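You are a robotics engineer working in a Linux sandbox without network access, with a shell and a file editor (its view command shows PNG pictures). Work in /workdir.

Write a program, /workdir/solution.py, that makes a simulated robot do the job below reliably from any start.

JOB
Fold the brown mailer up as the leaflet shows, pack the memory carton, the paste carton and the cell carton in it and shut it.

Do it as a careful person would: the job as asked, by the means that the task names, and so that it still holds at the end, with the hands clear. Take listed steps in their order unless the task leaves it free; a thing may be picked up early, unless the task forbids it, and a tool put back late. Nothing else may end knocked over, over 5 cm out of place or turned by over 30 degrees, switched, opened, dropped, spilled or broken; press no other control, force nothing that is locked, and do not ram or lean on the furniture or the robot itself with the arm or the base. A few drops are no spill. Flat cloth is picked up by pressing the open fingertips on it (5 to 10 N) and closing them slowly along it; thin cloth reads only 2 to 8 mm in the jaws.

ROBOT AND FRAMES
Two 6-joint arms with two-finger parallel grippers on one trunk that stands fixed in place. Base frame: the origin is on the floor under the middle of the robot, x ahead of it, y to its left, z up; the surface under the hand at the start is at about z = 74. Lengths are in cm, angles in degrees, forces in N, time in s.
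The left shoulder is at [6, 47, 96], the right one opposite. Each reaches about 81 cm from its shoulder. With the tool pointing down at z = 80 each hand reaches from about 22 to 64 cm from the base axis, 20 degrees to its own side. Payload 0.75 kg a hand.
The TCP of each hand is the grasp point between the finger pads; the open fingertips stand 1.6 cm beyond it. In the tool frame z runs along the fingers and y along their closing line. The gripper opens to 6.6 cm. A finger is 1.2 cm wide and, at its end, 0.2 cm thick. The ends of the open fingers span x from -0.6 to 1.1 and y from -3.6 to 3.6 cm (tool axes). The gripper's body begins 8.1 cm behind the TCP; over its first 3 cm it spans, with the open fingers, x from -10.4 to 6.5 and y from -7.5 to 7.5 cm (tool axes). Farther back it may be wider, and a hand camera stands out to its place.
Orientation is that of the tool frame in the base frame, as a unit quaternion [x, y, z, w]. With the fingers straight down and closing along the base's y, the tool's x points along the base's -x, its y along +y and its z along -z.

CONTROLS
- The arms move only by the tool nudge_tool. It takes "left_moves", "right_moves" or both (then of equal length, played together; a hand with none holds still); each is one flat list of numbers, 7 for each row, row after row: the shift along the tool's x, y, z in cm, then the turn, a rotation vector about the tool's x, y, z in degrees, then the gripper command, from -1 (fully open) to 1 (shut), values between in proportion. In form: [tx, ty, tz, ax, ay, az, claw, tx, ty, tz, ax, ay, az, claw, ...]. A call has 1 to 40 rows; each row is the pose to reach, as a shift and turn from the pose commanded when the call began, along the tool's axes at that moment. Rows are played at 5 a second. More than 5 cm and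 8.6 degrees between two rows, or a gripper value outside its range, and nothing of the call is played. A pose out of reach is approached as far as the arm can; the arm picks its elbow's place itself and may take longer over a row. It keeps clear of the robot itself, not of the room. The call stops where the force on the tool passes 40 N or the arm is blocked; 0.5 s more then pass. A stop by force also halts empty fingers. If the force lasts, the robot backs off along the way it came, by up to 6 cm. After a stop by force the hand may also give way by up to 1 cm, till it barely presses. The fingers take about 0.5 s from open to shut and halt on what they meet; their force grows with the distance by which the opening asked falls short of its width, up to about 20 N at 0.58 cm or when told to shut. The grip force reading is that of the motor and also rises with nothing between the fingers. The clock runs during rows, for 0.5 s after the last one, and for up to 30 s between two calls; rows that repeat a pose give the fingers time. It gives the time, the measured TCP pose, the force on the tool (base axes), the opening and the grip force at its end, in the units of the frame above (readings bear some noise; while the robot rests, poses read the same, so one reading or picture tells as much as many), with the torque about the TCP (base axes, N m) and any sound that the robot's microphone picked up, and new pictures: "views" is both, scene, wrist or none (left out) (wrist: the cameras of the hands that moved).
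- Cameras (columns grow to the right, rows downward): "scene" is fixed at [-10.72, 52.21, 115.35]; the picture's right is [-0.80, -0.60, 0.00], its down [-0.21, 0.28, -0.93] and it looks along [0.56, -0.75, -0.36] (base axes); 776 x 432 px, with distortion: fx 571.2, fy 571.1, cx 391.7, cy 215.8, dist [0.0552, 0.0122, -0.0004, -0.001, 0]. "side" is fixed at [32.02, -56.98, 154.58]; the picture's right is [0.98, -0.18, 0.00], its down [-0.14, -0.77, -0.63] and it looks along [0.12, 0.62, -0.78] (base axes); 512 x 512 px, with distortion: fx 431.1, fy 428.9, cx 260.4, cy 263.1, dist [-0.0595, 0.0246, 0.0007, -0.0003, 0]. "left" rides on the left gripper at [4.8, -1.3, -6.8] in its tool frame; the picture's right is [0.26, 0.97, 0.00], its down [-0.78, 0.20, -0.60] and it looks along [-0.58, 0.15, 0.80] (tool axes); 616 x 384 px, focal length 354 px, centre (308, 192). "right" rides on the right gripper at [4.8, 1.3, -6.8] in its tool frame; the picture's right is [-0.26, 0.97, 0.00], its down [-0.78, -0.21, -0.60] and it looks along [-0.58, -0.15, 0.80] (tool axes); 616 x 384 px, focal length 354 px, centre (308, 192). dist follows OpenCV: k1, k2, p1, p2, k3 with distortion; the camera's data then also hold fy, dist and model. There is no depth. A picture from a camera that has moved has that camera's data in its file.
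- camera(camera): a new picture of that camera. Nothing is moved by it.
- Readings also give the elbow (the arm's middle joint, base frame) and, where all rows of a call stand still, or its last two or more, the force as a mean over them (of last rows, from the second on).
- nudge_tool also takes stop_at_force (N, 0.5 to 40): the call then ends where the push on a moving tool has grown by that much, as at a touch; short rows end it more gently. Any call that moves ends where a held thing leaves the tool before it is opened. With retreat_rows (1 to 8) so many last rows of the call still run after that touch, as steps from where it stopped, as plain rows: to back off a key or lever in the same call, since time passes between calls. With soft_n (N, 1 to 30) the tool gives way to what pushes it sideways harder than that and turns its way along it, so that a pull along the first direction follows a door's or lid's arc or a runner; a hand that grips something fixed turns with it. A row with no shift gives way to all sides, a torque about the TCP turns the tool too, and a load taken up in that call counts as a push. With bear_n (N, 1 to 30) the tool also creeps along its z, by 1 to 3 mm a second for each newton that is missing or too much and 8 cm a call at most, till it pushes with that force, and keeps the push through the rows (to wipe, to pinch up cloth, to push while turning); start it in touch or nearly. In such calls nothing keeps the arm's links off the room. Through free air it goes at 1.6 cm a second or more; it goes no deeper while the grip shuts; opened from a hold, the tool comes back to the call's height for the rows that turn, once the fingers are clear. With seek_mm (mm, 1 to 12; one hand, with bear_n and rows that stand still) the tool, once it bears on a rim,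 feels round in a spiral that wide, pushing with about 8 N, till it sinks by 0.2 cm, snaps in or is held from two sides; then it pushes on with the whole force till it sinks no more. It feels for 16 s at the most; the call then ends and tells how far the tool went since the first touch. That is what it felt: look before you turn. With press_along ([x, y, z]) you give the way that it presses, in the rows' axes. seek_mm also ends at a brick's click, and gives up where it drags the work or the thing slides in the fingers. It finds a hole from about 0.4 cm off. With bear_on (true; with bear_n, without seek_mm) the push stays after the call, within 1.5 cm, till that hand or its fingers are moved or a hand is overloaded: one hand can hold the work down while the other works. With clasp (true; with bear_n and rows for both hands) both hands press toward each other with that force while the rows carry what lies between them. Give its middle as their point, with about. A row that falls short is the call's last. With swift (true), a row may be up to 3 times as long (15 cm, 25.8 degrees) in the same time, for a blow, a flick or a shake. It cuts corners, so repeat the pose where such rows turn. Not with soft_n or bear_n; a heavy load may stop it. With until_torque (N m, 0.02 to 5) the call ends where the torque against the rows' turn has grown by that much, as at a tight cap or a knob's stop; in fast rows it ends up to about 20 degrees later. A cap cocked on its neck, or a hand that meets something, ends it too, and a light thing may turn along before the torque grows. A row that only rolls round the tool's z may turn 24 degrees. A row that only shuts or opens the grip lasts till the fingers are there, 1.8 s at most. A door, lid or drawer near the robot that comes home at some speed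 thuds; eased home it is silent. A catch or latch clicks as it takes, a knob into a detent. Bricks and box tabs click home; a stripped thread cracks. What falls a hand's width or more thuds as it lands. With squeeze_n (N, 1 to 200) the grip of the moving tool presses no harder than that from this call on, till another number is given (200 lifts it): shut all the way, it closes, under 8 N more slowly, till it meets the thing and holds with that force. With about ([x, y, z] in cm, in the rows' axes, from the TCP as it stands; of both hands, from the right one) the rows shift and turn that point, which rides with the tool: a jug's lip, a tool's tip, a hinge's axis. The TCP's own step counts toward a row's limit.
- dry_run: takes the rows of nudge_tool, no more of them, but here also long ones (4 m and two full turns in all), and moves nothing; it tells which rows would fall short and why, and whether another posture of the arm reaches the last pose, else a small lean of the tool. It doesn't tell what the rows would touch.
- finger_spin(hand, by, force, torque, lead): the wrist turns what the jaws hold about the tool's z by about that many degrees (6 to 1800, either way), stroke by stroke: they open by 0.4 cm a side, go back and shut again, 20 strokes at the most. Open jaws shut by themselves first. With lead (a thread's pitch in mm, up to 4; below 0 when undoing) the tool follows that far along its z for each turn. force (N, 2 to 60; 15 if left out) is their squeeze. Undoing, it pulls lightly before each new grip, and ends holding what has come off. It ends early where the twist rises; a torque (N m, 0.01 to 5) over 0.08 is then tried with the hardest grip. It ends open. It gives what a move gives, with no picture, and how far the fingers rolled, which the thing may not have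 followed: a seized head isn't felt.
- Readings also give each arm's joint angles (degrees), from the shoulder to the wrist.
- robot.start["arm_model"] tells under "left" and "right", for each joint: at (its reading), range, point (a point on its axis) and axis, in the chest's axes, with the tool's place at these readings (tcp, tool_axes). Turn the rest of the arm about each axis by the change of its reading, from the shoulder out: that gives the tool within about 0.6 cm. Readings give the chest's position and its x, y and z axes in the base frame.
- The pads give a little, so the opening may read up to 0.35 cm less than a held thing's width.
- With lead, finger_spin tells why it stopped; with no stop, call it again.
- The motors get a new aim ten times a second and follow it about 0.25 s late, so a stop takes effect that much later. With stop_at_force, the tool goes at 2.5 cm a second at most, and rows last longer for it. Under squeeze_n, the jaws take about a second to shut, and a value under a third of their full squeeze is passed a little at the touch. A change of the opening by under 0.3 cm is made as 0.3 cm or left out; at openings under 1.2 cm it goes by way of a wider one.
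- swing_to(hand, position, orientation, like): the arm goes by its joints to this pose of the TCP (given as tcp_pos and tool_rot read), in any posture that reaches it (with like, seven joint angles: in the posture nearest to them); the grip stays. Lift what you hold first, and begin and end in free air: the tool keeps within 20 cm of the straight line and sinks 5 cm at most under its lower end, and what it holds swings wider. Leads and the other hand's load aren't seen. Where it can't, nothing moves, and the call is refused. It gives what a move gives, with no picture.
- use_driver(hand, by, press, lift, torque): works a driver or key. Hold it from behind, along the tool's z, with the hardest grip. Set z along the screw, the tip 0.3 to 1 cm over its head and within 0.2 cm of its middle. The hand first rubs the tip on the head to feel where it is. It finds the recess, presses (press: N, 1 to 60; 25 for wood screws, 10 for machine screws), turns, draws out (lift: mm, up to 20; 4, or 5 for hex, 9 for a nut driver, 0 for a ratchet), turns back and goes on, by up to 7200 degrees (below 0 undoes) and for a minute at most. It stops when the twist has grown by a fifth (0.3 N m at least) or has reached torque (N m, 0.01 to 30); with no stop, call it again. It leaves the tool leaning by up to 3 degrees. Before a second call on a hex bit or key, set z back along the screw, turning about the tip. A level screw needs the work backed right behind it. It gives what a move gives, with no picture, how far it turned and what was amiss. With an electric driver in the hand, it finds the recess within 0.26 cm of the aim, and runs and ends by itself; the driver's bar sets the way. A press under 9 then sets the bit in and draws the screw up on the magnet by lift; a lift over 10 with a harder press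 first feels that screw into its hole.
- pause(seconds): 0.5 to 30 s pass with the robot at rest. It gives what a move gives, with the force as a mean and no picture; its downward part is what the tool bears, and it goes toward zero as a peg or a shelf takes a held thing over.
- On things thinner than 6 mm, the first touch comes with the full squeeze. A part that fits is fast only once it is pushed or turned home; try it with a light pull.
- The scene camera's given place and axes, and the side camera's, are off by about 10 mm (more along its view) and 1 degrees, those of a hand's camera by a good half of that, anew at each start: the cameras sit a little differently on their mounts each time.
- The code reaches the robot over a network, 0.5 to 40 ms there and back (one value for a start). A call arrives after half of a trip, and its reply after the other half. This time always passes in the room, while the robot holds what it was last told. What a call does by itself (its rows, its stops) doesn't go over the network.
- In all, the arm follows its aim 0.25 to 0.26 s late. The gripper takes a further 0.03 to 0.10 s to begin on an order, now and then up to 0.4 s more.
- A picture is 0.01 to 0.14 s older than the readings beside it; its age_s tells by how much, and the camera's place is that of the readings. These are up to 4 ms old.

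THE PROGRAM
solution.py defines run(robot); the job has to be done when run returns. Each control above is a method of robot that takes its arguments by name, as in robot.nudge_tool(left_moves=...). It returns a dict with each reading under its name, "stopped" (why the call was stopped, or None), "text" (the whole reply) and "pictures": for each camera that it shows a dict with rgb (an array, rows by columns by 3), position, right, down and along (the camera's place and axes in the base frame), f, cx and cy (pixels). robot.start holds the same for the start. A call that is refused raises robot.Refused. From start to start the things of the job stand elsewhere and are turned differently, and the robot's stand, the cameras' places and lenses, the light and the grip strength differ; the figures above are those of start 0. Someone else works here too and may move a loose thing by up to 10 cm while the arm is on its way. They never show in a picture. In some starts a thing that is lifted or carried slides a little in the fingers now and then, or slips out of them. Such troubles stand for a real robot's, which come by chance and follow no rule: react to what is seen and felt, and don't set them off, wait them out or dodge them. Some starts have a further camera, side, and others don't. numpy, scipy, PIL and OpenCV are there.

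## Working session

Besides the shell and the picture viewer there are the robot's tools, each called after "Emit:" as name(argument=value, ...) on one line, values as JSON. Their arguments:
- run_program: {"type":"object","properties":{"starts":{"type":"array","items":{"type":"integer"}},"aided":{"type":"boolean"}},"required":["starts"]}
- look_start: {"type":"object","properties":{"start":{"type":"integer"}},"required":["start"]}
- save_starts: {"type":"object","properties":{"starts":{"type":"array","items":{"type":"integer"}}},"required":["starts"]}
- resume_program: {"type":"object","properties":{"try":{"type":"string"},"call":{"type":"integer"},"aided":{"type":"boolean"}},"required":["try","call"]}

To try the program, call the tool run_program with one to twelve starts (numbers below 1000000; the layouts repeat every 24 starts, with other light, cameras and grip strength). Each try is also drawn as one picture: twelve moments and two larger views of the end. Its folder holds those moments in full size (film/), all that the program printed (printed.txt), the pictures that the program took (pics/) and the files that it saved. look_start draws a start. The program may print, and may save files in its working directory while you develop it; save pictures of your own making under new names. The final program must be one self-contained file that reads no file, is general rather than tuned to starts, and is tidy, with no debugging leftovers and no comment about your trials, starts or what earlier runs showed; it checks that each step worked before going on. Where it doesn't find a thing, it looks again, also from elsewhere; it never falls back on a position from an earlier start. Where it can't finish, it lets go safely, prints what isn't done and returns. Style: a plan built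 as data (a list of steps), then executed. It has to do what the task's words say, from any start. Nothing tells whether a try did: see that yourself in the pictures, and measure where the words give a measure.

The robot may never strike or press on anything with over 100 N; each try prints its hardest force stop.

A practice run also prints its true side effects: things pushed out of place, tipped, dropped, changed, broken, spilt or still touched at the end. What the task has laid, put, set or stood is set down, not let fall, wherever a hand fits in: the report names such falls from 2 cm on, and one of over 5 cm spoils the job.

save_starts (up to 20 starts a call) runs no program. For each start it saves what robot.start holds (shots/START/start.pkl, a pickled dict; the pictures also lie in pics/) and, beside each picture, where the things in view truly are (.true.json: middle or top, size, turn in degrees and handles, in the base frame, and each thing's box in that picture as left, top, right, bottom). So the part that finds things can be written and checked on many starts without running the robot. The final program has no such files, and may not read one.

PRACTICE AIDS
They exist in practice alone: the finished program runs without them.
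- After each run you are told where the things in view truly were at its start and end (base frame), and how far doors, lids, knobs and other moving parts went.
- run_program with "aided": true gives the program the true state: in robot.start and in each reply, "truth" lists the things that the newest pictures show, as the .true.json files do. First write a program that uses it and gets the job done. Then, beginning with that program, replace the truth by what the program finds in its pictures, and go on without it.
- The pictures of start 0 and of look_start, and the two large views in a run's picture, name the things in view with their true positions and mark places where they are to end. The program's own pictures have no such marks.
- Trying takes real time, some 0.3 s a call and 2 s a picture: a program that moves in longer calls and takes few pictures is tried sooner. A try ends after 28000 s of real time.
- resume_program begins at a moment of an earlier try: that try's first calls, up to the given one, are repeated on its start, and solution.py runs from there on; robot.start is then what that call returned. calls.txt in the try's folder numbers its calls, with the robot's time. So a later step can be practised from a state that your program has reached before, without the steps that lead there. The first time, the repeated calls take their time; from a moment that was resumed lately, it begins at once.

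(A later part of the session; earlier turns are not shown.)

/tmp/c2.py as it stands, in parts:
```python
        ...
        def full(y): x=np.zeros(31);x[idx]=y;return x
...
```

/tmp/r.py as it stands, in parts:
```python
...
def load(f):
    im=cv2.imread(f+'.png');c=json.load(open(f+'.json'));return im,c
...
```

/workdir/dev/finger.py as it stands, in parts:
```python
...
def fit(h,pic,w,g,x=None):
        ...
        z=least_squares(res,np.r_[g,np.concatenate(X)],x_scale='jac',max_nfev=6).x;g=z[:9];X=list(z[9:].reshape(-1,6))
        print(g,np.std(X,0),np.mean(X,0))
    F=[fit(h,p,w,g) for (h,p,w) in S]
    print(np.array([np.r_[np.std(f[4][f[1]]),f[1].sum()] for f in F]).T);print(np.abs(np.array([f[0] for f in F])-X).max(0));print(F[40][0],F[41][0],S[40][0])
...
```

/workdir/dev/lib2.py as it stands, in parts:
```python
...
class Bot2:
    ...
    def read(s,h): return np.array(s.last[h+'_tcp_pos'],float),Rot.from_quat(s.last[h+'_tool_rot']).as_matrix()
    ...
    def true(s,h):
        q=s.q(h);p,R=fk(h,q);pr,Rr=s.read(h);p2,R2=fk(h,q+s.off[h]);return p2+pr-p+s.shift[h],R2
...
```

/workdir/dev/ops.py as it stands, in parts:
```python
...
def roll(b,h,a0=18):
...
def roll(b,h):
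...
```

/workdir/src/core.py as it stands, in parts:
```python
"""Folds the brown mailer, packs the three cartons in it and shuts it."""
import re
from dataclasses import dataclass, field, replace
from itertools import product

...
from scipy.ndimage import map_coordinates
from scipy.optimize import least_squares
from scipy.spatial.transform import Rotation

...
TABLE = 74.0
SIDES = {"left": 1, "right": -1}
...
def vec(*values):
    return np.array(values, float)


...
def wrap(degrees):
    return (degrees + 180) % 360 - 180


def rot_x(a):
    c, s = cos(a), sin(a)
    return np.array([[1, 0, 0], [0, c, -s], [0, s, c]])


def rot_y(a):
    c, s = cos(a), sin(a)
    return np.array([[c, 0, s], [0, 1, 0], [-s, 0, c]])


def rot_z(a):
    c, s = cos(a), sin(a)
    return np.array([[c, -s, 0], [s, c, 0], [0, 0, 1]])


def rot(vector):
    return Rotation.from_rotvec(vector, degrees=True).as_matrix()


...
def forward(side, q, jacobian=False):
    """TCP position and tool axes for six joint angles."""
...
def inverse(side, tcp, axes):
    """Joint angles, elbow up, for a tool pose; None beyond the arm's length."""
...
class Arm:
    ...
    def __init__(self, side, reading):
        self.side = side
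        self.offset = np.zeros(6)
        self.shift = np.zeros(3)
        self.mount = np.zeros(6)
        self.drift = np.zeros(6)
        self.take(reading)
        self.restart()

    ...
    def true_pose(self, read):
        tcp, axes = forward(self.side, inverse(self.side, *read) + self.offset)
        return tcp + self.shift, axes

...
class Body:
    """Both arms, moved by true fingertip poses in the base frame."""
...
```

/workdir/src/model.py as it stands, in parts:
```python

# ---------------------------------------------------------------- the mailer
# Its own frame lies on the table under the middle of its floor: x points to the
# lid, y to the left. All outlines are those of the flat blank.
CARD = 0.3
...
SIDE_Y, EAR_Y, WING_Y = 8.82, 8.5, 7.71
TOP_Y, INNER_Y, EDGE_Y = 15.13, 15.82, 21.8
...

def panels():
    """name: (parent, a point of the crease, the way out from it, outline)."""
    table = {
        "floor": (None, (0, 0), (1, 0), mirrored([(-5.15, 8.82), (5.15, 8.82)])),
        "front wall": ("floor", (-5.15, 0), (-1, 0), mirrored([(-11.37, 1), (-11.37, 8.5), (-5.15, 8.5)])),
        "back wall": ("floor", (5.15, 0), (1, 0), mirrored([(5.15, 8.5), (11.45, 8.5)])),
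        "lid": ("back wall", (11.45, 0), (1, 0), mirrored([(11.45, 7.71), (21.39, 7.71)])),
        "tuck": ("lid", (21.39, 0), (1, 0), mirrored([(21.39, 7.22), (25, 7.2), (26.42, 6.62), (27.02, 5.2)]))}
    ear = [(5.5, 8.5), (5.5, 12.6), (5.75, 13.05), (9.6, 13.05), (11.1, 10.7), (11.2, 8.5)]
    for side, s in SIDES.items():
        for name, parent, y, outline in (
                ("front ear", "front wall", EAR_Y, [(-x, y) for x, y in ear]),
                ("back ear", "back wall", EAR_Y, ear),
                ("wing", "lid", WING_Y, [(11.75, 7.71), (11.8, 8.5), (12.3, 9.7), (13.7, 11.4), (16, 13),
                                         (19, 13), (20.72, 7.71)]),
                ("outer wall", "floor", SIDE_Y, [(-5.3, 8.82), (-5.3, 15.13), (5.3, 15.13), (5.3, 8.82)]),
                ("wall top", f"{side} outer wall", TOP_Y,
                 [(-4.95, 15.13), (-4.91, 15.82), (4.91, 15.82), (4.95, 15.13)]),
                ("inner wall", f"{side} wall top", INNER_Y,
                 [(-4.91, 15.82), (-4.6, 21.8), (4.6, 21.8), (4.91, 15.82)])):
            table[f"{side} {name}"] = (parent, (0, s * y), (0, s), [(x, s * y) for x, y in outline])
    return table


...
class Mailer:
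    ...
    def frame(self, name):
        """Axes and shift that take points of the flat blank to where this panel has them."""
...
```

```bash
cd /workdir; cat dev/maps.py; python3 dev/maps.py; ls /tmp/*.png | head -20
```

```text
import sys,json,glob;sys.path.insert(0,'/workdir/dev')
from flat import *
def proj(p,P):
    R=np.array([p['right'],p['down'],p['along']]).T;q=(P-A(*p['position']))@R;z=q[...,2];x=q[...,0]/np.maximum(z,1e-3);y=q[...,1]/np.maximum(z,1e-3)
    if 'dist' in p:
        k=p['dist'];r=x*x+y*y;f=1+k[0]*r+k[1]*r*r;x,y=x*f,y*f
    return np.stack([x*p['f']+p['cx'],y*p.get('fy',p['f'])+p['cy']],-1),z
ims=[];S=3.0
for s in range(24):
    d=pickle.load(open(f'/workdir/shots/{s}/start.pkl','rb'));T={}
    for f in glob.glob(f'/workdir/shots/{s}/pics/*.true.json'):
        for t in json.load(open(f))['things']: T[t['name']]=t
    g=np.mgrid[85:5:-1/S,35:-65:-1/S];P=np.stack([g[0],g[1],74+0*g[0]],-1);out=np.zeros(P.shape,np.uint8);best=np.zeros(P.shape[:2])
    for c in('scene','side','left','right'):
        if c not in d['pictures']: continue
        p=d['pictures'][c];uv,z=proj(p,P);im=cv2.remap(p['rgb'],uv[...,0].astype('f4'),uv[...,1].astype('f4'),1);l=im.mean(2)
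        w=(z>0)*(l>1)*np.where(l>62,{'scene':2,'side':3,'left':4,'right':5}[c],.5);m=w>best;out[m]=im[m];best[m]=w[m]
    out=out[...,::-1].copy();px=lambda p:(int((35-p[1])*S),int((85-p[0])*S))
    m=T['brown mailer'];M=Rz(np.radians(m['yaw']+90));H=np.array(HALF+[(x,-y) for x,y in HALF[::-1]])@M[:2,:2].T+m['centre'][:2]
    cv2.polylines(out,[np.array([px(h) for h in H])],True,(0,255,255),1)
    for n,c in(('memory',(0,255,0)),('paste',(255,0,0)),('cell',(0,0,255))):
        if n+' carton' in T: cv2.circle(out,px(T[n+' carton']['centre']),4,c,-1)
    cv2.drawMarker(out,px((40,0)),(255,0,255),0,10,1);cv2.putText(out,str(s),(3,16),0,.6,(255,255,255),2)
    ims.append(out);print(s,m['centre'][:2],(m['yaw']+90+180)%360-180,[T[n+' carton']['centre'][:2] if n+' carton' in T else None for n in('memory','paste','cell')],'side' in d['pictures'])
cv2.imwrite('/tmp/m.png',np.vstack([np.hstack(ims[i:i+6]) for i in range(0,24,6)]))
0 [33.9, -15.0] -15.0 [[50.4, 12.8], [37.6, 14.4], [57.0, -0.1]] True
1 [43.4, -10.5] -39.0 [[35.7, 13.8], [42.3, 14.1], [62.2, 12.4]] True
2 [34.8, -22.5] -1.0 [[36.5, 15.2], [40.3, 4.2], [53.6, 3.8]] True
3 [41.8, -16.0] -147.0 [[35.2, 18.8], [58.5, 9.2], [46.0, 19.9]] True
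4 [40.5, -23.2] -9.0 [[37.0, 11.1], [47.3, 9.4], [57.4, 3.4]] True
5 [40.8, -9.3] -83.0 [[60.7, 5.8], [38.6, 7.6], [47.5, 10.9]] True
6 [37.9, -13.3] -18.0 [[40.0, 20.3], [57.8, 10.0], [49.0, 12.3]] True
7 [37.2, -32.1] 10.0 [[27.0, 2.5], [38.1, -2.0], [55.1, -9.4]] True
8 [37.8, -13.6] 5.0 [[38.1, 17.8], [49.8, 16.1], [64.2, 16.3]] True
9 [45.4, -26.7] -7.0 [[30.1, 1.6], [41.4, 2.6], [50.4, 9.8]] True
10 [46.0, -24.5] -74.0 [[61.0, 12.3], [46.4, 11.6], [47.5, 1.3]] True
11 [45.0, -25.1] -63.0 [[25.7, -5.9], [36.5, 3.0], [48.9, -0.4]] True
12 [41.9, -22.4] -5.0 [[41.4, 11.7], [55.4, 4.1], [51.9, 14.2]] True
13 [34.8, -31.0] -9.0 [[36.7, -1.4], [55.8, -3.4], [46.1, -6.4]] True
14 [36.5, -20.7] -17.0 [[55.8, 7.4], [32.6, 12.8], [44.5, 12.0]] True
15 [41.4, -34.8] 81.0 [[55.9, -1.8], [37.5, 3.6], [25.9, -9.2]] True
16 [45.2, -9.4] -121.0 [[37.0, 24.3], [32.1, 13.5], [57.6, 15.1]] True
17 [42.1, -22.7] 10.0 [[35.8, 12.0], [51.5, 11.0], [50.1, -2.4]] True
18 [35.2, -33.4] -64.0 [[30.4, -6.1], [38.1, 3.7], [55.1, -6.4]] True
19 [51.7, -24.4] -127.0 [[53.4, 5.1], [38.9, 13.2], [30.7, 5.0]] True
20 [34.5, -7.5] -13.0 [[42.7, 19.2], [67.5, 13.2], [48.7, 9.3]] True
21 [37.4, -30.7] 12.0 [[28.0, -1.7], [51.2, -3.7], [59.6, -4.8]] True
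22 [54.2, -21.3] -120.0 [[50.5, -0.1], [46.5, 9.6], [58.7, 13.4]] True
23 [34.5, -32.5] 43.0 [[31.2, -0.6], [43.3, -6.1], [57.6, -6.8]] True
/tmp/m.png
/tmp/m_left.png
/tmp/m_right.png
/tmp/m_scene.png
/tmp/m_side.png
/tmp/s6.png
```

View /tmp/m.png

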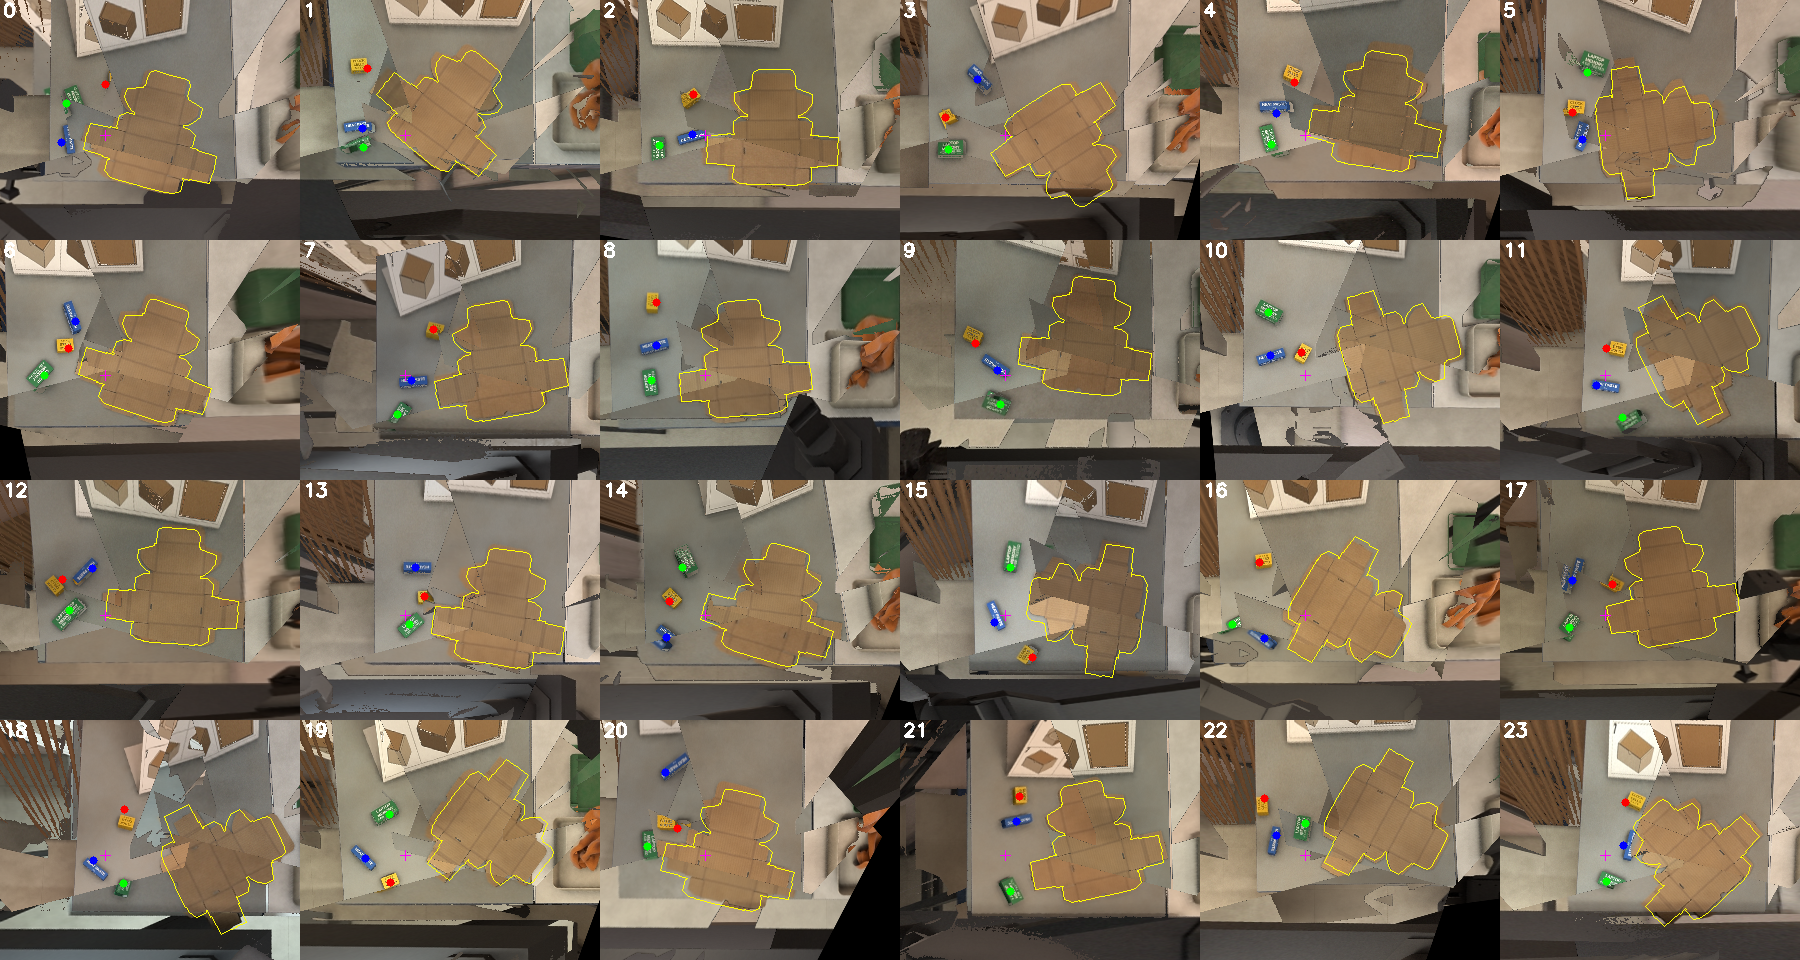

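```bash
cd /workdir
cat runs/061_start20/pics/319_right.json; echo; cat runs/061_start20/pics/320_scene.json | head -c 600; echo; tail -5 runs/061_start20/calls.txt | cut -c1-250; python3 - <<'E'
import pickle,json,glob,numpy as np,cv2
d=pickle.load(open('/workdir/shots/3/start.pkl','rb'));print(d.keys());print({k:v for k,v in d['pictures']['scene'].items() if k!='rgb'})
for t in json.load(open(glob.glob('/workdir/shots/3/pics/*side.true.json')[0]))['things'][:6]: print(t)
def proj(p,P):
    R=np.array([p['right'],p['down'],p['along']]).T;q=(P-np.array(p['position']))@R;return q[:2]/q[2]*p['f']+[p['cx'],p['cy']]
np.set_printoptions(precision=2,suppress=True,linewidth=200)
for s in range(0,24,2):
    d=pickle.load(open(f'/workdir/shots/{s}/start.pkl','rb'));o=[]
    for c in('scene','side','left','right'):
        if c not in d['pictures']: continue
        im=d['pictures'][c]['rgb'].astype(float)
        for t in json.load(open(glob.glob(f'/workdir/shots/{s}/pics/*{c}.true.json')[0]))['things']:
            if t['name'] in('brown mailer','memory carton','paste carton','cell carton') and c in('scene','left'):
                l,tp,r,b=t['box'] if 'box' in t else t['in_picture'];px=im[tp:b+1,l:r+1].reshape(-1,3)
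                if len(px)<100: continue
                f={'br':px[:,0]-px[:,2],'me':px[:,1]-px[:,0],'pa':px[:,2]-px[:,0],'ce':px[:,1]-px[:,2]}[t['name'][:2]]
                m=np.median(px[f>=np.percentile(f,75)],0);o.append(f"{c[0]}{t['name'][:2]}{m.astype(int)}")
    print(s,*o)
E
```

```text
{"position": [32.02, -35.17, 98.11], "right": [0.2335, 0.9273, 0.2925], "down": [0.7433, -0.3641, 0.5612], "along": [0.6269, 0.0864, -0.7743], "f": 354.4, "cx": 308.0, "cy": 192.0, "age_s": 0.079}
{"position": [21.78, -75.47, 113.76], "right": [0.9616, -0.2746, 0.0], "down": [-0.0901, -0.3157, -0.9446], "along": [0.2594, 0.9083, -0.3283], "f": 571.2, "cx": 391.7, "cy": 215.8, "fy": 571.1, "dist": [0.0552, 0.0122, -0.0004, -0.001, 0], "model": "radial", "age_s": 0.092}
261 478.0 s nudge_tool
262 508.6 s pause
263 508.6 s camera
264 508.6 s camera
265 508.6 s camera
dict_keys(['stopped', 'text', 'time_s', 'left_tcp_pos', 'left_tool_rot', 'left_wrist_force', 'left_wrist_torque', 'left_grip_width', 'left_gripper_force', 'left_joint angles', 'left_elbow', 'right_tcp_pos', 'right_tool_rot', 'right_wrist_force', 'right_wrist_torque', 'right_grip_width', 'right_gripper_force', 'right_joint angles', 'right_elbow', 'chest position', 'chest axes', 'pictures', 'arm_model'])
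{'position': array([  16.95, -123.21,  119.98]), 'right': array([ 0.9667, -0.256 ,  0.    ]), 'down': array([-0.0736, -0.278 , -0.9577]), 'along': array([ 0.2451,  0.9258, -0.2876]), 'f': 571.2, 'cx': 391.7, 'cy': 215.8, 'fy': 571.1, 'dist': array([ 0.0552,  0.0122, -0.0004, -0.001 ,  0.    ]), 'model': 'radial', 'age_s': 0.121}
{'name': 'brown mailer', 'centre': [41.8, -16.0, 74.1], 'size': [17.6, 10.3, 0.3], 'yaw': 123.0, 'tilt': 0, 'foot_top_z': [74.0, 74.3], 'box': [245, 247, 339, 326]}
{'name': 'memory carton', 'centre': [35.2, 18.8, 74.8], 'size': [8.2, 4.2, 1.6], 'yaw': -90.0, 'tilt': 0, 'foot_top_z': [74.0, 75.6], 'box': [90, 358, 150, 404]}
{'name': 'brown mailer inside', 'top': [41.4, -16.2, 74.3], 'size': [13.2, 7.6], 'yaw': 123.0}
{'name': 'paste carton', 'centre': [58.5, 9.2, 74.9], 'size': [9.0, 2.6, 1.8], 'yaw': -135.0, 'tilt': 0, 'foot_top_z': [74.0, 75.8], 'box': [108, 256, 159, 282]}
{'name': 'cell carton', 'centre': [46.0, 19.9, 74.8], 'size': [5.2, 3.6, 1.6], 'yaw': -157.0, 'tilt': 0, 'foot_top_z': [74.0, 75.6], 'box': [75, 319, 114, 352]}
{'name': 'brown mailer right back ear', 'centre': [29.1, -11.4, 74.1], 'handles': [[28.5, -9.7, 74.1]], 'moves': 'turns', 'axis': [0.84, 0.54, 0.0], 'pivot': [30.1, -13.4, 74.1], 'now': 0.0, 'shut_open': [90.0, 0.0], 'box': [288, 325, 331, 355]}
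0 sbr[155 117  83] sme[50 90 55] spa[ 51  79 126] sce[175 134  43] lbr[173 136  95] lme[ 54 104  61] lpa[ 60  93 149] lce[203 159  54]Traceback (most recent call last):
  File "<stdin>", line 14, in <module>
KeyError: 'in_picture'
```

```bash
cd /workdir; cp src/model.py dev/model_old.py; cp src/core.py dev/core_old.py; sed -i 's/^np.set_printoptions.*//' /dev/null; python3 - <<'E' 2>&1 | head -8
import sys;sys.path.insert(0,'/workdir/dev')
import numpy as np
src=open('/workdir/dev/finger.py').read().replace("print(g,np.std(X,0),np.mean(X,0))","print(g.round(3).tolist(),np.std(X,0).round(2).tolist(),np.mean(X,0).round(2).tolist());pickle.dump(X,open('/workdir/dev/mounts.pkl','wb'))")
src=src[:src.index("    F=[fit(h,p,w,g) for")]
exec(src)
E
python3 - <<'E'
import pickle,numpy as np
for s in range(24):
    d=pickle.load(open(f'/workdir/shots/{s}/start.pkl','rb'));print(s,d['pictures']['scene']['position'].round(),d['pictures']['side']['position'].round() if 'side' in d['pictures'] else None,np.round(d['left_tcp_pos']),np.round(d['right_tcp_pos']),d['chest position'])
E
```

```text
[-0.116, 0.825, 1.212, 0.224, -1.336, 1.596, 1.316, 0.302, -0.027] [0.6, 0.85, 0.51, 0.39, 0.4, 0.62] [-0.12, 0.01, -0.08, -0.0, 0.03, -0.42]
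[-0.169, 0.796, 1.667, 0.269, -1.499, 1.607, 1.684, 0.361, -0.008] [0.33, 0.4, 0.37, 0.39, 0.4, 0.63] [-0.12, -0.01, -0.06, 0.0, 0.03, -0.01]
[-0.17, 0.8, 1.685, 0.255, -1.488, 1.593, 1.736, 0.359, -0.007] [0.35, 0.38, 0.38, 0.4, 0.41, 0.63] [-0.11, -0.01, -0.05, 0.0, 0.04, 0.01]
0 [-11.  52. 115.] [ 32. -57. 155.] [ 32.  15. 106.] [ 31. -17. 107.] [0.0, 0.01, 96.02]
1 [ 10.  71. 106.] [ -39. -120.  171.] [ 37.  20. 103.] [ 34. -10.  97.] [0.02, -0.0, 96.0]
2 [ 21.  69. 116.] [   1. -101.  151.] [ 34.  11. 102.] [ 36. -22. 105.] [-0.01, -0.02, 96.0]
3 [  17. -123.  120.] [-18.  21. 145.] [40. 19. 99.] [ 27. -10. 106.] [-0.01, -0.01, 96.01]
4 [  20. -121.  125.] [   6. -127.  191.] [ 34.   9. 104.] [ 36. -20. 101.] [0.01, -0.0, 96.01]
5 [ 63. 103. 127.] [ 30.  55. 141.] [ 31.  16. 103.] [ 33. -14. 102.] [0.02, 0.0, 96.0]
6 [ 30.  78. 109.] [ 13. -69. 131.] [38. 18. 98.] [ 38. -17.  98.] [0.0, -0.0, 96.02]
7 [  30. -128.  133.] [   1. -139.  187.] [29. -3. 94.] [ 39. -35.  97.] [-0.01, -0.0, 95.97]
8 [ 17. -73. 125.] [ -89. -111.  207.] [ 32.  16. 103.] [ 38. -18. 101.] [-0.01, 0.01, 96.0]
9 [ 42.  68. 125.] [ 86. -39. 162.] [35.  2. 98.] [ 43. -39. 105.] [0.01, 0.01, 96.01]
10 [ 38.  63. 109.] [ 49.  32. 159.] [ 34.   8. 103.] [ 47. -35.  98.] [-0.01, 0.0, 96.0]
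11 [  1. -96. 126.] [  -7. -141.  195.] [ 29.   1. 107.] [ 44. -35. 104.] [-0.01, 0.01, 96.01]
12 [  4. -71. 123.] [ 23. 130. 167.] [ 35.   6. 100.] [ 31. -17. 107.] [0.01, -0.02, 96.0]
13 [ 15. -93. 125.] [ -12. -136.  187.] [ 29.   3. 107.] [ 32. -36. 100.] [0.01, -0.01, 96.02]
14 [  21. -125.  119.] [   0. -131.  188.] [34.  8. 98.] [ 38. -25.  98.] [-0.02, 0.01, 96.0]
15 [  9.  92. 124.] [ 16. -79. 150.] [ 29.   2. 106.] [ 40. -40. 105.] [0.01, 0.01, 96.01]
16 [ 17.  73. 115.] [ 30. -78. 185.] [38. 16. 98.] [ 28.  -8. 107.] [-0.0, -0.0, 96.0]
17 [ 28. -90. 110.] [ 39.  57. 145.] [ 34.   8. 102.] [ 31. -17. 107.] [-0.02, 0.01, 95.99]
18 [  56. -105.  122.] [-33.  41. 217.] [ 29.   2. 106.] [ 42. -43.  99.] [0.0, -0.0, 95.99]
19 [  43. -103.  107.] [   6. -110.  164.] [ 28.   9. 107.] [ 37. -20.  99.] [0.02, 0.01, 96.02]
20 [ 22. -75. 114.] [ 87. -43. 149.] [ 38.  24. 105.] [ 34.  -9. 101.] [0.01, 0.01, 96.0]
21 [  1.  96. 129.] [ -1.  82. 200.] [40. 60. 93.] [ 33. -40.  99.] [0.01, -0.0, 96.01]
22 [ 34. -88. 123.] [ 32.  42. 143.] [ 28.   6. 107.] [ 36. -21. 104.] [-0.01, 0.0, 96.01]
23 [ 23.  58. 104.] [  4. -85. 130.] [ 29.   1. 105.] [ 36. -38.  99.] [-0.0, 0.0, 95.97]sed: couldn't edit /dev/null: not a regular file
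```

```bash
cd /workdir; python3 - <<'E'
s=open('src/model.py').read()
s=s[:s.index("def panels():")]+'''class Face:
    """A flat convex piece of a thing, with points spread along its edges and over it."""

    def __init__(self, outline, thickness, spacing):
        corners = np.array(outline, float)
        sides = np.roll(corners, -1, 0) - corners
        lengths = np.linalg.norm(sides, axis=1)
        normals = sides[:, ::-1] * (1, -1) / lengths[:, None]
        self.normals = normals * np.sign(((corners - corners.mean(0)) * normals).sum(1))[:, None]
        self.limits = (corners * self.normals).sum(1)
        self.thickness = thickness
        self.corners = np.c_[corners, np.full(len(corners), thickness / 2)]
        self.rim, self.outward = np.array([
            ((*corner + side * along / length, thickness / 2), (*normal, 0))
            for corner, side, length, normal in zip(corners, sides, lengths, self.normals) if length > 0.9
            for along in np.linspace(0.3, length - 0.3, max(2, int(length / spacing)))]).swapaxes(0, 1)
        grid = corners.mean(0) + np.mgrid[-4:5, -4:5].reshape(2, -1).T * 4 * spacing
        grid = grid[self.holds(grid, -0.2)]
        self.spread = np.c_[grid, np.full(len(grid), thickness / 2)]

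    def holds(self, points, margin=0.0):
        return (points[:, :2] @ self.normals.T <= self.limits + margin).all(1)


class Thing:
    """Something made of faces. `place` is x, y, turn, lift, pitch and roll."""

    def __init__(self, name, place):
        self.name = name
        self.place = np.r_[place, np.zeros(6 - len(place))].astype(float)

    @property
    def origin(self):
        return vec(self.place[0], self.place[1], TABLE + self.place[3])

    @property
    def axes(self):
        return rot_z(self.place[2]) @ rot_y(self.place[4]) @ rot_x(self.place[5])

    def at(self, *place):
        other = deepcopy(self)
        Thing.__init__(other, self.name, place)
        return other

    def gather(self, kind):
        """The faces' corners, rim or spread points in the base frame."""
        return np.vstack([getattr(self.faces[name], kind) @ axes.T + shift
                          for name, (axes, shift) in self.frames().items()])

    def pierce(self, eye, points):
        """For rays from the eye through the points: how far along them (1 at the
        point) the first face lies, and that face's normal."""
        first, normal = np.full(len(points), np.inf), np.zeros((len(points), 3))
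        for name, (axes, shift) in self.frames().items():
            face, start, way = self.faces[name], (eye - shift) @ axes, (points - eye) @ axes
            far = (face.thickness / 2 - start[2]) / np.where(way[:, 2] == 0, 1e-9, way[:, 2])
            hit = (far > 0) & (far < first) & face.holds(start + way * far[:, None], 0.1)
            first[hit], normal[hit] = far[hit], axes[:, 2]
        return first, normal


def mirrored(half):
    return half + [(x, -y) for x, y in half[::-1]]


def panels():
    """name: (parent, a point of the crease, the way out from it, outline)."""
    table = {
        "floor": (None, (0, 0), (1, 0), mirrored([(-5.15, 8.82), (5.15, 8.82)])),
        "front wall": ("floor", (-5.15, 0), (-1, 0), mirrored([(-11.37, 8.5), (-5.15, 8.5)])),
        "back wall": ("floor", (5.15, 0), (1, 0), mirrored([(5.15, 8.5), (11.45, 8.5)])),
        "lid": ("back wall", (11.45, 0), (1, 0), mirrored([(11.45, 7.71), (21.39, 7.71)])),
        "tuck": ("lid", (21.39, 0), (1, 0), mirrored([(21.39, 7.22), (25, 7.2), (26.42, 6.62), (27.02, 5.2)]))}
    ear = [(5.5, 8.5), (5.5, 12.6), (5.75, 13.05), (9.6, 13.05), (11.1, 10.7), (11.2, 8.5)]
    for side, s in SIDES.items():
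        for name, parent, y, outline in (
                ("front ear", "front wall", EAR_Y, [(-x, y) for x, y in ear]),
                ("back ear", "back wall", EAR_Y, ear),
                ("wing", "lid", WING_Y, [(11.75, 7.71), (11.8, 8.5), (12.3, 9.7), (13.7, 11.4), (16, 13),
                                         (19, 13), (20.72, 7.71)]),
                ("outer wall", "floor", SIDE_Y, [(-5.3, 8.82), (-5.3, 15.13), (5.3, 15.13), (5.3, 8.82)]),
                ("wall top", f"{side} outer wall", TOP_Y,
                 [(-4.95, 15.13), (-4.91, 15.82), (4.91, 15.82), (4.95, 15.13)]),
                ("inner wall", f"{side} wall top", INNER_Y,
                 [(-4.91, 15.82), (-4.6, 21.8), (4.6, 21.8), (4.91, 15.82)])):
            table[f"{side} {name}"] = (parent, (0, s * y), (0, s), [(x, s * y) for x, y in outline])
    return table


PANELS = panels()


class Mailer(Thing):
    """Where the mailer lies, and how far each crease is folded (degrees)."""
    faces = {name: Face(panel[3], CARD, 0.7) for name, panel in PANELS.items()}

    def __init__(self, place, folds=()):
        super().__init__("mailer", place)
        self.folds = {**dict.fromkeys(PANELS, 0.0), **dict(folds)}

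    def folded(self, folds):
        return Mailer(self.place, {**self.folds, **folds})

    def frames(self):
        """For each panel, axes and shift that take points of the flat blank to where it has them."""
        frames = {"floor": (self.axes, self.origin)}
        for name, (parent, crease, out, _) in PANELS.items():
            if parent:
                axes, shift = frames[parent]
                hinge = vec(*crease, CARD / 2)
                fold = rot_x(out[1] * self.folds[name]) if out[1] else rot_y(-out[0] * self.folds[name])
                frames[name] = axes @ fold, shift + axes @ (hinge - fold @ hinge)
        return frames


# ---------------------------------------------------------------- the cartons

CARTONS = {"memory": vec(8.2, 4.2, 1.6), "paste": vec(9.0, 2.6, 1.8), "cell": vec(5.2, 3.6, 1.6)}


class Carton(Thing):
    """A small box; its frame lies under its middle, with x along its length."""

    def __init__(self, name, place, size=None):
        super().__init__(name, place)
        self.size = CARTONS[name] if size is None else size
        self.faces, self.sides = {}, {}
        for k, sign in product(range(3), (1, -1)):
            axes = np.roll(np.eye(3), 2 - k, 1) * (1, sign, sign)
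            a, b, depth = np.abs(self.size @ axes) / 2
            self.faces[k, sign] = Face(mirrored([(-a, b), (a, b)]), 0, 0.35)
            self.sides[k, sign] = axes, axes[:, 2] * depth + vec(0, 0, self.size[2] / 2)

    def frames(self):
        own, origin = self.axes, self.origin
        return {name: (own @ axes, origin + own @ shift) for name, (axes, shift) in self.sides.items()}
'''
s=s.replace("# ---------------------------------------------------------------- the mailer\n# Its own frame","# ---------------------------------------------------------------- the things\n# The mailer's frame")
open('src/model.py','w').write(s)
s=open('src/core.py').read()
s=s.replace("import re\n","import re\nfrom copy import deepcopy\n").replace("from scipy.optimize import least_squares\n","").replace("        self.mount = np.zeros(6)\n","")
open('src/core.py','w').write(s)
E
cat > src/sight.py <<'E'


# ---------------------------------------------------------------- seeing

# How much a pixel is like a thing, from log(red / green) and log(green / blue):
# the least of some linear measures, about 0 on the table and 1 on the thing.
TINTS = {"mailer": ((2.2, 2.2, -0.3), (3.3, -3.3, 2.2)),
         "memory": ((-2.6, 0, -0.1), (0, 3.3, 0.2)),
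         "paste": ((0, -2.6, 0), (-3.3, 0, 0.2)),
         "cell": ((-2.6, 2.6, -0.7), (4, 0, 0.8))}

# In the tool's axes: a finger's edges (y from its pad) and the gripper's boxes.
FINGER_EDGES = np.array([((0.8, 0.26, 1.6), (1.59, 1.74, -2.09)),
                         ((-0.17, 0, 1.6), (-1.49, 0.36, -2.09)),
                         ((-0.17, 0, 1.6), (0.8, 0, 1.6))])
FINGER_HULL = np.array([*product((-0.3, 0.9), (-0.1, 0.4), (1.7,)), *product((-3, 3), (0, 3), (-5.5, -8))])
GRIPPER_BOXES = [np.array(list(product(*box))) for box in (
    ((-3.5, 3.5), (-8, 8), (-8, -11)), ((-4, 4), (-4, 4), (-8, -22)),
    ((3, 7), (-4, 4), (-6.5, -10.5)), ((-12, -3), (-3.5, 3.5), (-10, -15)))]
CUBE = np.array(list(product((-1, 1), repeat=3)))


class View:
    """One picture. `mount` turns (degrees) and shifts the camera in its own axes,
    from where the robot believes it to where it is."""

    def __init__(self, name, picture, body, mount):
        self.picture, self.mount, self.arm = picture, mount, body.arms.get(name)
        axes = np.column_stack([picture["right"], picture["down"], picture["along"]])
        self.given = vec(*picture["position"]), Rotation.from_matrix(axes).as_matrix()
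        self.focal = vec(picture["f"], picture.get("fy", picture["f"]))
        self.centre = vec(picture["cx"], picture["cy"])
        self.bulge = picture.get("dist", (0, 0))[:2]
        self.read = self.arm and self.arm.read
        self.pixels = cv2.GaussianBlur(picture["rgb"], (0, 0), 0.7)
        self.masked = self.robot_mask(body)

    def pose(self):
        eye, axes = self.given
        if self.arm:
            tcp, tool = self.arm.true_pose(self.read)
            carry = tool @ self.read[1].T
            eye, axes = tcp + carry @ (eye - self.read[0]), carry @ axes
        return eye + axes @ self.mount[3:], axes @ rot(self.mount[:3])

    def project(self, points, pose=None):
        eye, axes = pose or self.pose()
        local = (points - eye) @ axes
        flat = local[..., :2] / np.maximum(local[..., 2:], 0.5)
        square = np.minimum((flat ** 2).sum(-1, keepdims=True), 1.5)
        return flat * (1 + square * (self.bulge[0] + square * self.bulge[1])) * self.focal + self.centre

    def robot_mask(self, body):
        """Where the robot itself is in the picture."""
        mask, pose = np.zeros(self.pixels.shape[:2], np.uint8), self.pose()
        for arm in body.arms.values():
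            tcp, axes = arm.true_pose(arm.read)
            parts = [FINGER_HULL * (1, s, 1) + (0, s * arm.width / 2, 0) for s in (1, -1)]
            parts = [tcp + part @ axes.T for part in parts + GRIPPER_BOXES * (arm is not self.arm)]
            if arm is not self.arm:
                joints = forward(arm.side, inverse(arm.side, *arm.read), jacobian=True)[1]
                parts += [np.vstack([joints[k] + 4 * CUBE, joints[k + 1] + 4 * CUBE]) for k in (1, 2)]
            for part in parts:
                if ((part - pose[0]) @ pose[1][:, 2]).max() > 1:
                    hull = cv2.convexHull(self.project(part, pose).clip(-2e4, 2e4).astype(np.int32))
                    cv2.fillConvexPoly(mask, hull, 1)
        return cv2.dilate(mask, np.ones((7, 7))) > 0

    def colours(self):
        """Logarithms of the brightness, of red / green and of green / blue."""
        red, green, blue = np.log(self.pixels.astype(np.float32) + 10).transpose(2, 0, 1)
        return (red + green + blue) / 3, red - green, green - blue

    def layer(self, name):
        """The likeness to a thing, or "light"; not a number where the robot is."""
        light, a, b = self.colours()
        if name != "light":
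            light = np.minimum(*(i * a + j * b + k for i, j, k in TINTS[name])).clip(-0.3, 1.5)
        return np.where(self.masked, np.nan, light)


def read_off(layer, pixels, order=1):
    return map_coordinates(layer, [pixels[..., 1], pixels[..., 0]], order=order, cval=np.nan)


def find_steps(layer, pixels, normals, reach, signed=True):
    """Looks along each normal, `reach` pixels either way, for the layer's best step
    down. Gives its place along the normal, and its height (nan where unseen)."""
    stride = np.maximum(reach / 12, 0.5)
    line = pixels[:, None] + normals[:, None] * (np.arange(-15, 16) * stride[:, None])[..., None]
    values = read_off(layer, line)
    steps, places = values[:, :-6] - values[:, 6:], np.arange(-12, 13)
    unseen = np.isnan(steps[:, 10:15]).any(1)
    steps = np.nan_to_num(steps if signed else np.abs(steps))
    best = np.argmax(steps * np.exp(-(places * stride[:, None] / reach[:, None]) ** 2), 1)
    height = steps[np.arange(len(best)), best]
    weight = (steps - 0.6 * height[:, None]).clip(0) * (np.abs(places - places[best, None]) < 6)
    return (weight * places).sum(1) / (weight.sum(1) + 1e-9) * stride, np.where(unseen, np.nan, height)


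class Sighting:
    """The edges of a thing in one view; `others` are things that may hide it."""

    def __init__(self, view, thing, others=()):
        self.view, self.thing, self.others = view, thing, others
        self.tint, self.light = view.layer(thing.name), view.layer("light")
        self.depends = [thing.place, getattr(thing, "folds", None), view.mount]
        self.depends += [view.arm.offset, view.arm.shift] if view.arm else []

    def points(self):
        return self.thing.gather("rim")[self.chosen] + self.margin

    def predict(self):
        """Picks the rim points that are in sight, and the way across the edge at each."""
        thing, eye = self.thing, self.view.pose()[0]
        frames = thing.frames()
        points = thing.gather("rim")
        names = np.repeat(np.arange(len(frames)), [len(thing.faces[name].rim) for name in frames])
        normal = np.array([axes[:, 2] for axes, _ in frames.values()])[names]
        outward = np.vstack([thing.faces[name].outward @ axes.T for name, (axes, _) in frames.items()])
        far = np.linalg.norm(points - eye, axis=1)
        across = np.cross(np.cross(normal, outward), points - eye)
        across *= (np.sign((across * outward).sum(1)) / (np.linalg.norm(across, axis=1) + 1e-9))[:, None]
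        front = np.min([other.pierce(eye, points)[0] for other in (thing, *self.others)], 0)
        behind, its_normal = thing.pierce(eye, points + 0.45 * across)
        outer = np.isinf(behind)
        unlike = (np.abs((normal * its_normal).sum(1)) < 0.85) | ((behind - 1) * far > 2.5)
        chosen = ((front - 1) * far > -0.3) & (outer | unlike & isinstance(thing, Mailer))
        away = ((points - eye) * outward).sum(1) > 0
        lift = np.sign((normal * across).sum(1)) * away * CARD / 2 * isinstance(thing, Mailer)
        self.chosen, self.margin = chosen, (normal * lift[:, None])[chosen]
        self.across, self.outer, self.face = across[chosen], outer[chosen], names[chosen]

    def steps(self, reach):
        place, height = find_steps(self.tint, self.pixels, self.normals, reach)
        inner, rise = find_steps(self.light, self.pixels, self.normals, reach, signed=False)
        return np.where(self.outer, place, inner), np.where(self.outer, height / 0.3, rise / 0.12)

    def match(self, reach):
        """Finds each edge within `reach` cm of where it is expected."""
        self.predict()
        points, pose = self.points(), self.view.pose()
        self.pixels = self.view.project(points, pose)
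        slope = (self.view.project(points + 0.05 * self.across, pose) - self.pixels) / 0.05
        self.scale = np.linalg.norm(slope, axis=1).clip(0.1)
        self.normals = slope / self.scale[:, None]
        self.place, self.strength = self.steps(np.maximum(reach * self.scale, 2.5))
        self.strength[(points - pose[0]) @ pose[1][:, 2] < 3] = np.nan
        self.found = self.strength > 1
        self.target = (self.pixels * self.normals).sum(1) + self.place
        self.noise = np.hypot(1.2, 0.2 * self.scale) * np.where(self.outer, 1, 2)
        self.slack = np.maximum(0.6, reach * self.scale / self.noise / 3)[self.found]

    def misses(self):
        miss = (self.view.project(self.points()) * self.normals).sum(1) - self.target
        return (miss / self.noise)[self.found]

    def votes(self, reach=0.35):
        """For each edge point in sight, from 1 where the picture has it to -1 where not."""
        self.match(reach)
        near = np.abs(self.place) < np.maximum(0.8 * reach * self.scale, 2)
        return np.nan_to_num((self.strength * near).clip(0, 2) - 1) * np.where(self.outer, 1, 0.5)


class FingerSighting(Sighting):
    """A hand's own fingers in its camera: they tell how the camera sits."""

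    def __init__(self, view):
        self.view, self.depends = view, [view.mount]
        self.light = -view.colours()[0]
        rim, way = [], []
        for s, (a, b) in product((1, -1), FINGER_EDGES):
            along = np.linspace(0.1, 0.9, int(2 + 4 * np.linalg.norm(b - a)))[:, None]
            rim.append((a + (b - a) * along + (0, view.arm.width / 2, 0)) * (1, s, 1))
            way.append(np.tile((b - a) * (1, s, 1), (len(along), 1)))
        self.rim, self.way = np.vstack(rim), np.vstack(way)
        self.middle = np.sign(self.rim * (0, 1, 0)) * (view.arm.width / 2 + 0.3) + (0.25, 0, -0.5)
        self.outer = np.ones(len(self.rim), bool)

    def points(self):
        tcp, axes = self.view.arm.true_pose(self.view.read)
        return tcp + self.rim @ axes.T

    def predict(self):
        axes = self.view.arm.true_pose(self.view.read)[1]
        across = np.cross(self.way @ axes.T, self.points() - self.view.pose()[0])
        sign = np.sign((across * ((self.rim - self.middle) @ axes.T)).sum(1))
        self.across = across * (sign / np.linalg.norm(across, axis=1))[:, None]

    def steps(self, reach):
        place, height = find_steps(self.light, self.pixels, self.normals, reach)
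        return place, height / 0.2

    def match(self, reach):
        super().match(reach / 3)
        self.slack, self.noise = self.slack * self.noise[self.found], np.ones(len(self.noise))


def unknown(values, spreads, keys=None, expected=None):
    """Names entries of an array or dict as open to fitting, within about `spreads`."""
    keys = range(len(spreads)) if keys is None else keys
    return [(values, key, values[key] if expected is None else expected, spread)
            for key, spread in zip(keys, spreads)]


def adjust(sightings, unknowns, reaches):
    """Changes the unknowns, in place, till the edges lie where the pictures have
    them. Gives how uncertain each one remains."""
    firm = np.array([spread for *_, spread in unknowns], float) ** -2
    for reach in reaches:
        for sighting in sightings:
            sighting.match(reach)
        for _ in range(2):
            curvature = np.diag(firm)
            slope = firm * [values[key] - expected for values, key, expected, _ in unknowns]
            for sighting in sightings:
                misses = sighting.misses()
                rates = np.zeros((len(unknowns), len(misses)))
                for rate, (values, key, *_) in zip(rates, unknowns):
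                    if len(misses) and any(values is used for used in sighting.depends):
                        values[key] += 0.01
                        rate[:] = (sighting.misses() - misses) / 0.01
                        values[key] -= 0.01
                weighted = rates / (sighting.slack / 0.6) ** 2 / (1 + (misses / sighting.slack) ** 2)
                curvature += weighted @ rates.T
                slope += weighted @ misses
            for (values, key, *_), change in zip(unknowns, np.linalg.solve(curvature, slope)):
                values[key] -= change
    return np.sqrt(np.diag(np.linalg.inv(curvature)))


def search(thing, views, xs, ys, turns):
    """Puts the thing at the place, among those given, where the pictures show most
    of its colour on it and least around it. Gives that contrast (about 0 to 1)."""
    grid = np.stack(np.meshgrid(xs, ys, [0.0], indexing="ij"), -1).reshape(-1, 1, 3)
    inside = (thing.gather("spread") - thing.origin) @ rot_z(thing.place[2])
    scores, halo = np.zeros((len(turns), len(grid))), 2.5 if isinstance(thing, Mailer) else 1.5
    for view in views:
        sighting, pose = Sighting(view, thing), view.pose()
        sighting.predict()
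        around = (sighting.points() + halo * sighting.across)[sighting.outer]
        around = around[np.isinf(thing.pierce(pose[0], around)[0])][::3]
        around = (around - thing.origin) @ rot_z(thing.place[2])
        tint = np.nan_to_num(sighting.tint.clip(0, 1) - 0.5)
        for score, turn in zip(scores, turns):
            for points, sign in ((inside, 1), (around, -1)):
                pixels = view.project(grid + points @ rot_z(turn).T + (0, 0, thing.origin[2]), pose)
                score += sign * np.nan_to_num(read_off(tint, pixels, 0)).sum(1) / max(len(points), 1)
    turn, cell = np.unravel_index(scores.argmax(), scores.shape)
    thing.place[:3] = *grid[cell, 0, :2], turns[turn]
    return scores.max()
E
cat > dev/v.py <<'E'
# offline vision harness
import pickle,json,glob,sys,time,os
for f in('core','model','sight'): exec(compile(open(f'/workdir/src/{f}.py').read(),f,'exec'))
np.set_printoptions(precision=2,suppress=True,linewidth=200)
class Rb:
    def __init__(s,d): s.start=d
def shot(s):
    d=pickle.load(open(f'/workdir/shots/{s}/start.pkl','rb'));T={}
    for f in glob.glob(f'/workdir/shots/{s}/pics/*.true.json'):
        for t in json.load(open(f))['things']: T[t['name']]=t
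    return d,T
def overlay(*S,scale=1):
    v=S[0].view;im=v.picture['rgb'][:,:,::-1].copy();im[v.masked]=im[v.masked]*.7+(40,0,40)
    im=cv2.resize(im,None,fx=scale,fy=scale,interpolation=cv2.INTER_CUBIC if scale>1 else cv2.INTER_AREA)
    for s in S:
        vt=s.votes()
        for p,k,o,st in zip(s.pixels,vt,s.outer,s.strength):
            if np.abs(p).max()<3000: cv2.circle(im,tuple(((p+.5)*scale).astype(int)),1 if scale<1 else 2,(255,0,0) if np.isnan(st) else ((0,255,0) if o else (0,255,255)) if k>0 else (0,0,255),-1)
    return im
def tile(ims,n,out='/tmp/m.png'):
    H=max(i.shape[0] for i in ims);W=max(i.shape[1] for i in ims);ims=[cv2.copyMakeBorder(i,0,H-i.shape[0],0,W-i.shape[1],0) for i in ims]
    while len(ims)%n: ims.append(np.zeros_like(ims[0]))
    cv2.imwrite(out,np.vstack([np.hstack(ims[i:i+n]) for i in range(0,len(ims),n)]))
E
cat > /tmp/t.py <<'E'
exec(open('/workdir/dev/v.py').read())
X=pickle.load(open('/workdir/dev/mounts.pkl','rb'))
for s in range(24):
    d,T=shot(s);b=Body(Rb(d));M={c:np.zeros(6) for c in d['pictures']};t0=time.time();o=[]
    V={c:View(c,p,b,M[c]) for c,p in d['pictures'].items()}
    for i,h in enumerate(('right','left')):
        f=FingerSighting(V[h]);adjust([f],unknown(M[h],[.4]*3+[.5]*3),(4,3,2,1,.5,.3,.2))
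        cam=b[h].read[1].T@V[h].given[1];o.append((np.abs(cam@M[h][3:]-X[2*s+i][3:]).max().round(2),f.found.mean().round(2),f.misses().std().round(2)))
    V={c:View(c,p,b,M[c]) for c,p in d['pictures'].items() if c!='side'}
    t1=time.time();m=Mailer((42,-15,0));sc=search(m,V.values(),np.arange(26,66,2.),np.arange(-46,16,2.),np.arange(-180,180,8.));t=T['brown mailer']
    print(s,np.array(o).ravel(),round(sc,2),m.place[:2]-t['centre'][:2],wrap(m.place[2]-t['yaw']-90),round(t1-t0,1),round(time.time()-t1,1))
E
python3 /tmp/t.py
```

```text
0 [0.8  0.98 0.55 1.02 0.88 1.2 ] 1.31 [ 0.1 -1. ] 3.0 0.1 2.0
1 [0.81 1.   0.73 0.74 1.   1.17] 1.31 [0.6 0.5] 3.0 0.1 2.0
2 [0.56 0.98 1.76 0.95 0.94 0.4 ] 1.27 [-0.8 -1.5] 5.0 0.1 2.0
3 [1.55 1.   0.39 1.32 0.86 1.22] 1.02 [-5.8  0. ] 111.0 0.1 1.9
4 [0.38 0.98 0.65 0.52 1.   0.27] 1.36 [1.5 1.2] -3.0 0.1 1.9
5 [1.95 0.99 0.47 1.78 0.94 0.5 ] 1.05 [ 1.2 -8.7] 111.0 0.1 1.9
6 [0.72 0.94 0.62 0.95 1.   0.79] 1.22 [2.1 1.3] -2.0 0.1 2.0
7 [0.26 0.98 0.89 0.4  0.91 0.69] 1.24 [ 0.8 -1.9] 2.0 0.1 2.0
8 [0.9  0.99 0.48 0.72 0.99 0.21] 0.96 [-1.8 -0.4] -1.0 0.1 2.0
9 [0.71 0.79 1.64 1.34 0.98 0.65] 1.18 [ 0.6 -1.3] 3.0 0.1 2.0
10 [0.12 0.94 1.28 0.23 0.98 0.8 ] 0.9 [0.  0.5] -2.0 0.1 1.9
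11 [1.08 0.95 0.31 1.2  0.99 0.54] 1.09 [ 1.  -0.9] 3.0 0.1 2.0
12 [0.52 0.99 1.   0.46 0.92 1.85] 1.33 [0.1 0.4] 1.0 0.1 2.0
13 [0.59 1.   0.97 0.68 0.99 0.54] 1.18 [1.2 1. ] -3.0 0.1 2.0
14 [0.9  1.   0.82 0.73 0.89 0.95] 1.26 [-0.5 -1.3] 5.0 0.1 2.0
15 [0.68 1.   0.23 0.73 0.99 0.52] 0.69 [0.6 0.8] -117.0 0.1 1.9
16 [1.22 0.98 0.63 1.64 1.   0.49] 1.1 [-1.2  1.4] -3.0 0.1 1.9
17 [0.98 1.   0.45 0.99 1.   0.81] 1.46 [-0.1  0.7] 2.0 0.1 2.0
18 [0.62 0.99 0.46 1.04 0.98 0.42] 0.64 [0.8 1.4] -4.0 0.1 1.9
19 [0.7  0.99 0.71 0.75 0.95 0.8 ] 1.14 [0.3 2.4] 3.0 0.1 2.0
20 [0.43 0.99 0.54 0.47 0.99 0.47] 1.32 [1.5 1.5] 1.0 0.1 2.0
21 [0.84 0.98 0.79 0.83 0.88 0.78] 0.62 [0.6 0.7] 0.0 0.1 1.9
22 [1.55 0.98 0.71 1.85 1.   0.31] 1.17 [-0.2 -0.7] 4.0 0.1 1.9
23 [0.61 0.98 0.75 0.78 1.   0.48] 0.98 [ 1.5 -3.5] 1.0 0.1 2.1
```

```bash
cd /workdir; grep -n "^SG" dev/lib*.py; cat > /tmp/t.py <<'E'
exec(open('/workdir/dev/v.py').read())
ims=[]
for s in (3,5,15,21):
    d,T=shot(s);b=Body(Rb(d));t=T['brown mailer'];m=Mailer((*t['centre'][:2],t['yaw']+90))
    for c in('scene','left','right'):
        v=View(c,d['pictures'][c],b,np.zeros(6));S=Sighting(v,m);im=overlay(S,scale=.5);g=cv2.resize((np.nan_to_num(S.tint,nan=.5).clip(0,1)*255).astype(np.uint8),im.shape[1::-1])
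        ims.append(im)
        if c!='left': ims.append(np.dstack([g]*3))
tile(ims,5)
E
python3 /tmp/t.py
```

```text
dev/lib1.py:12:SG={'left':-1,'right':1}
```

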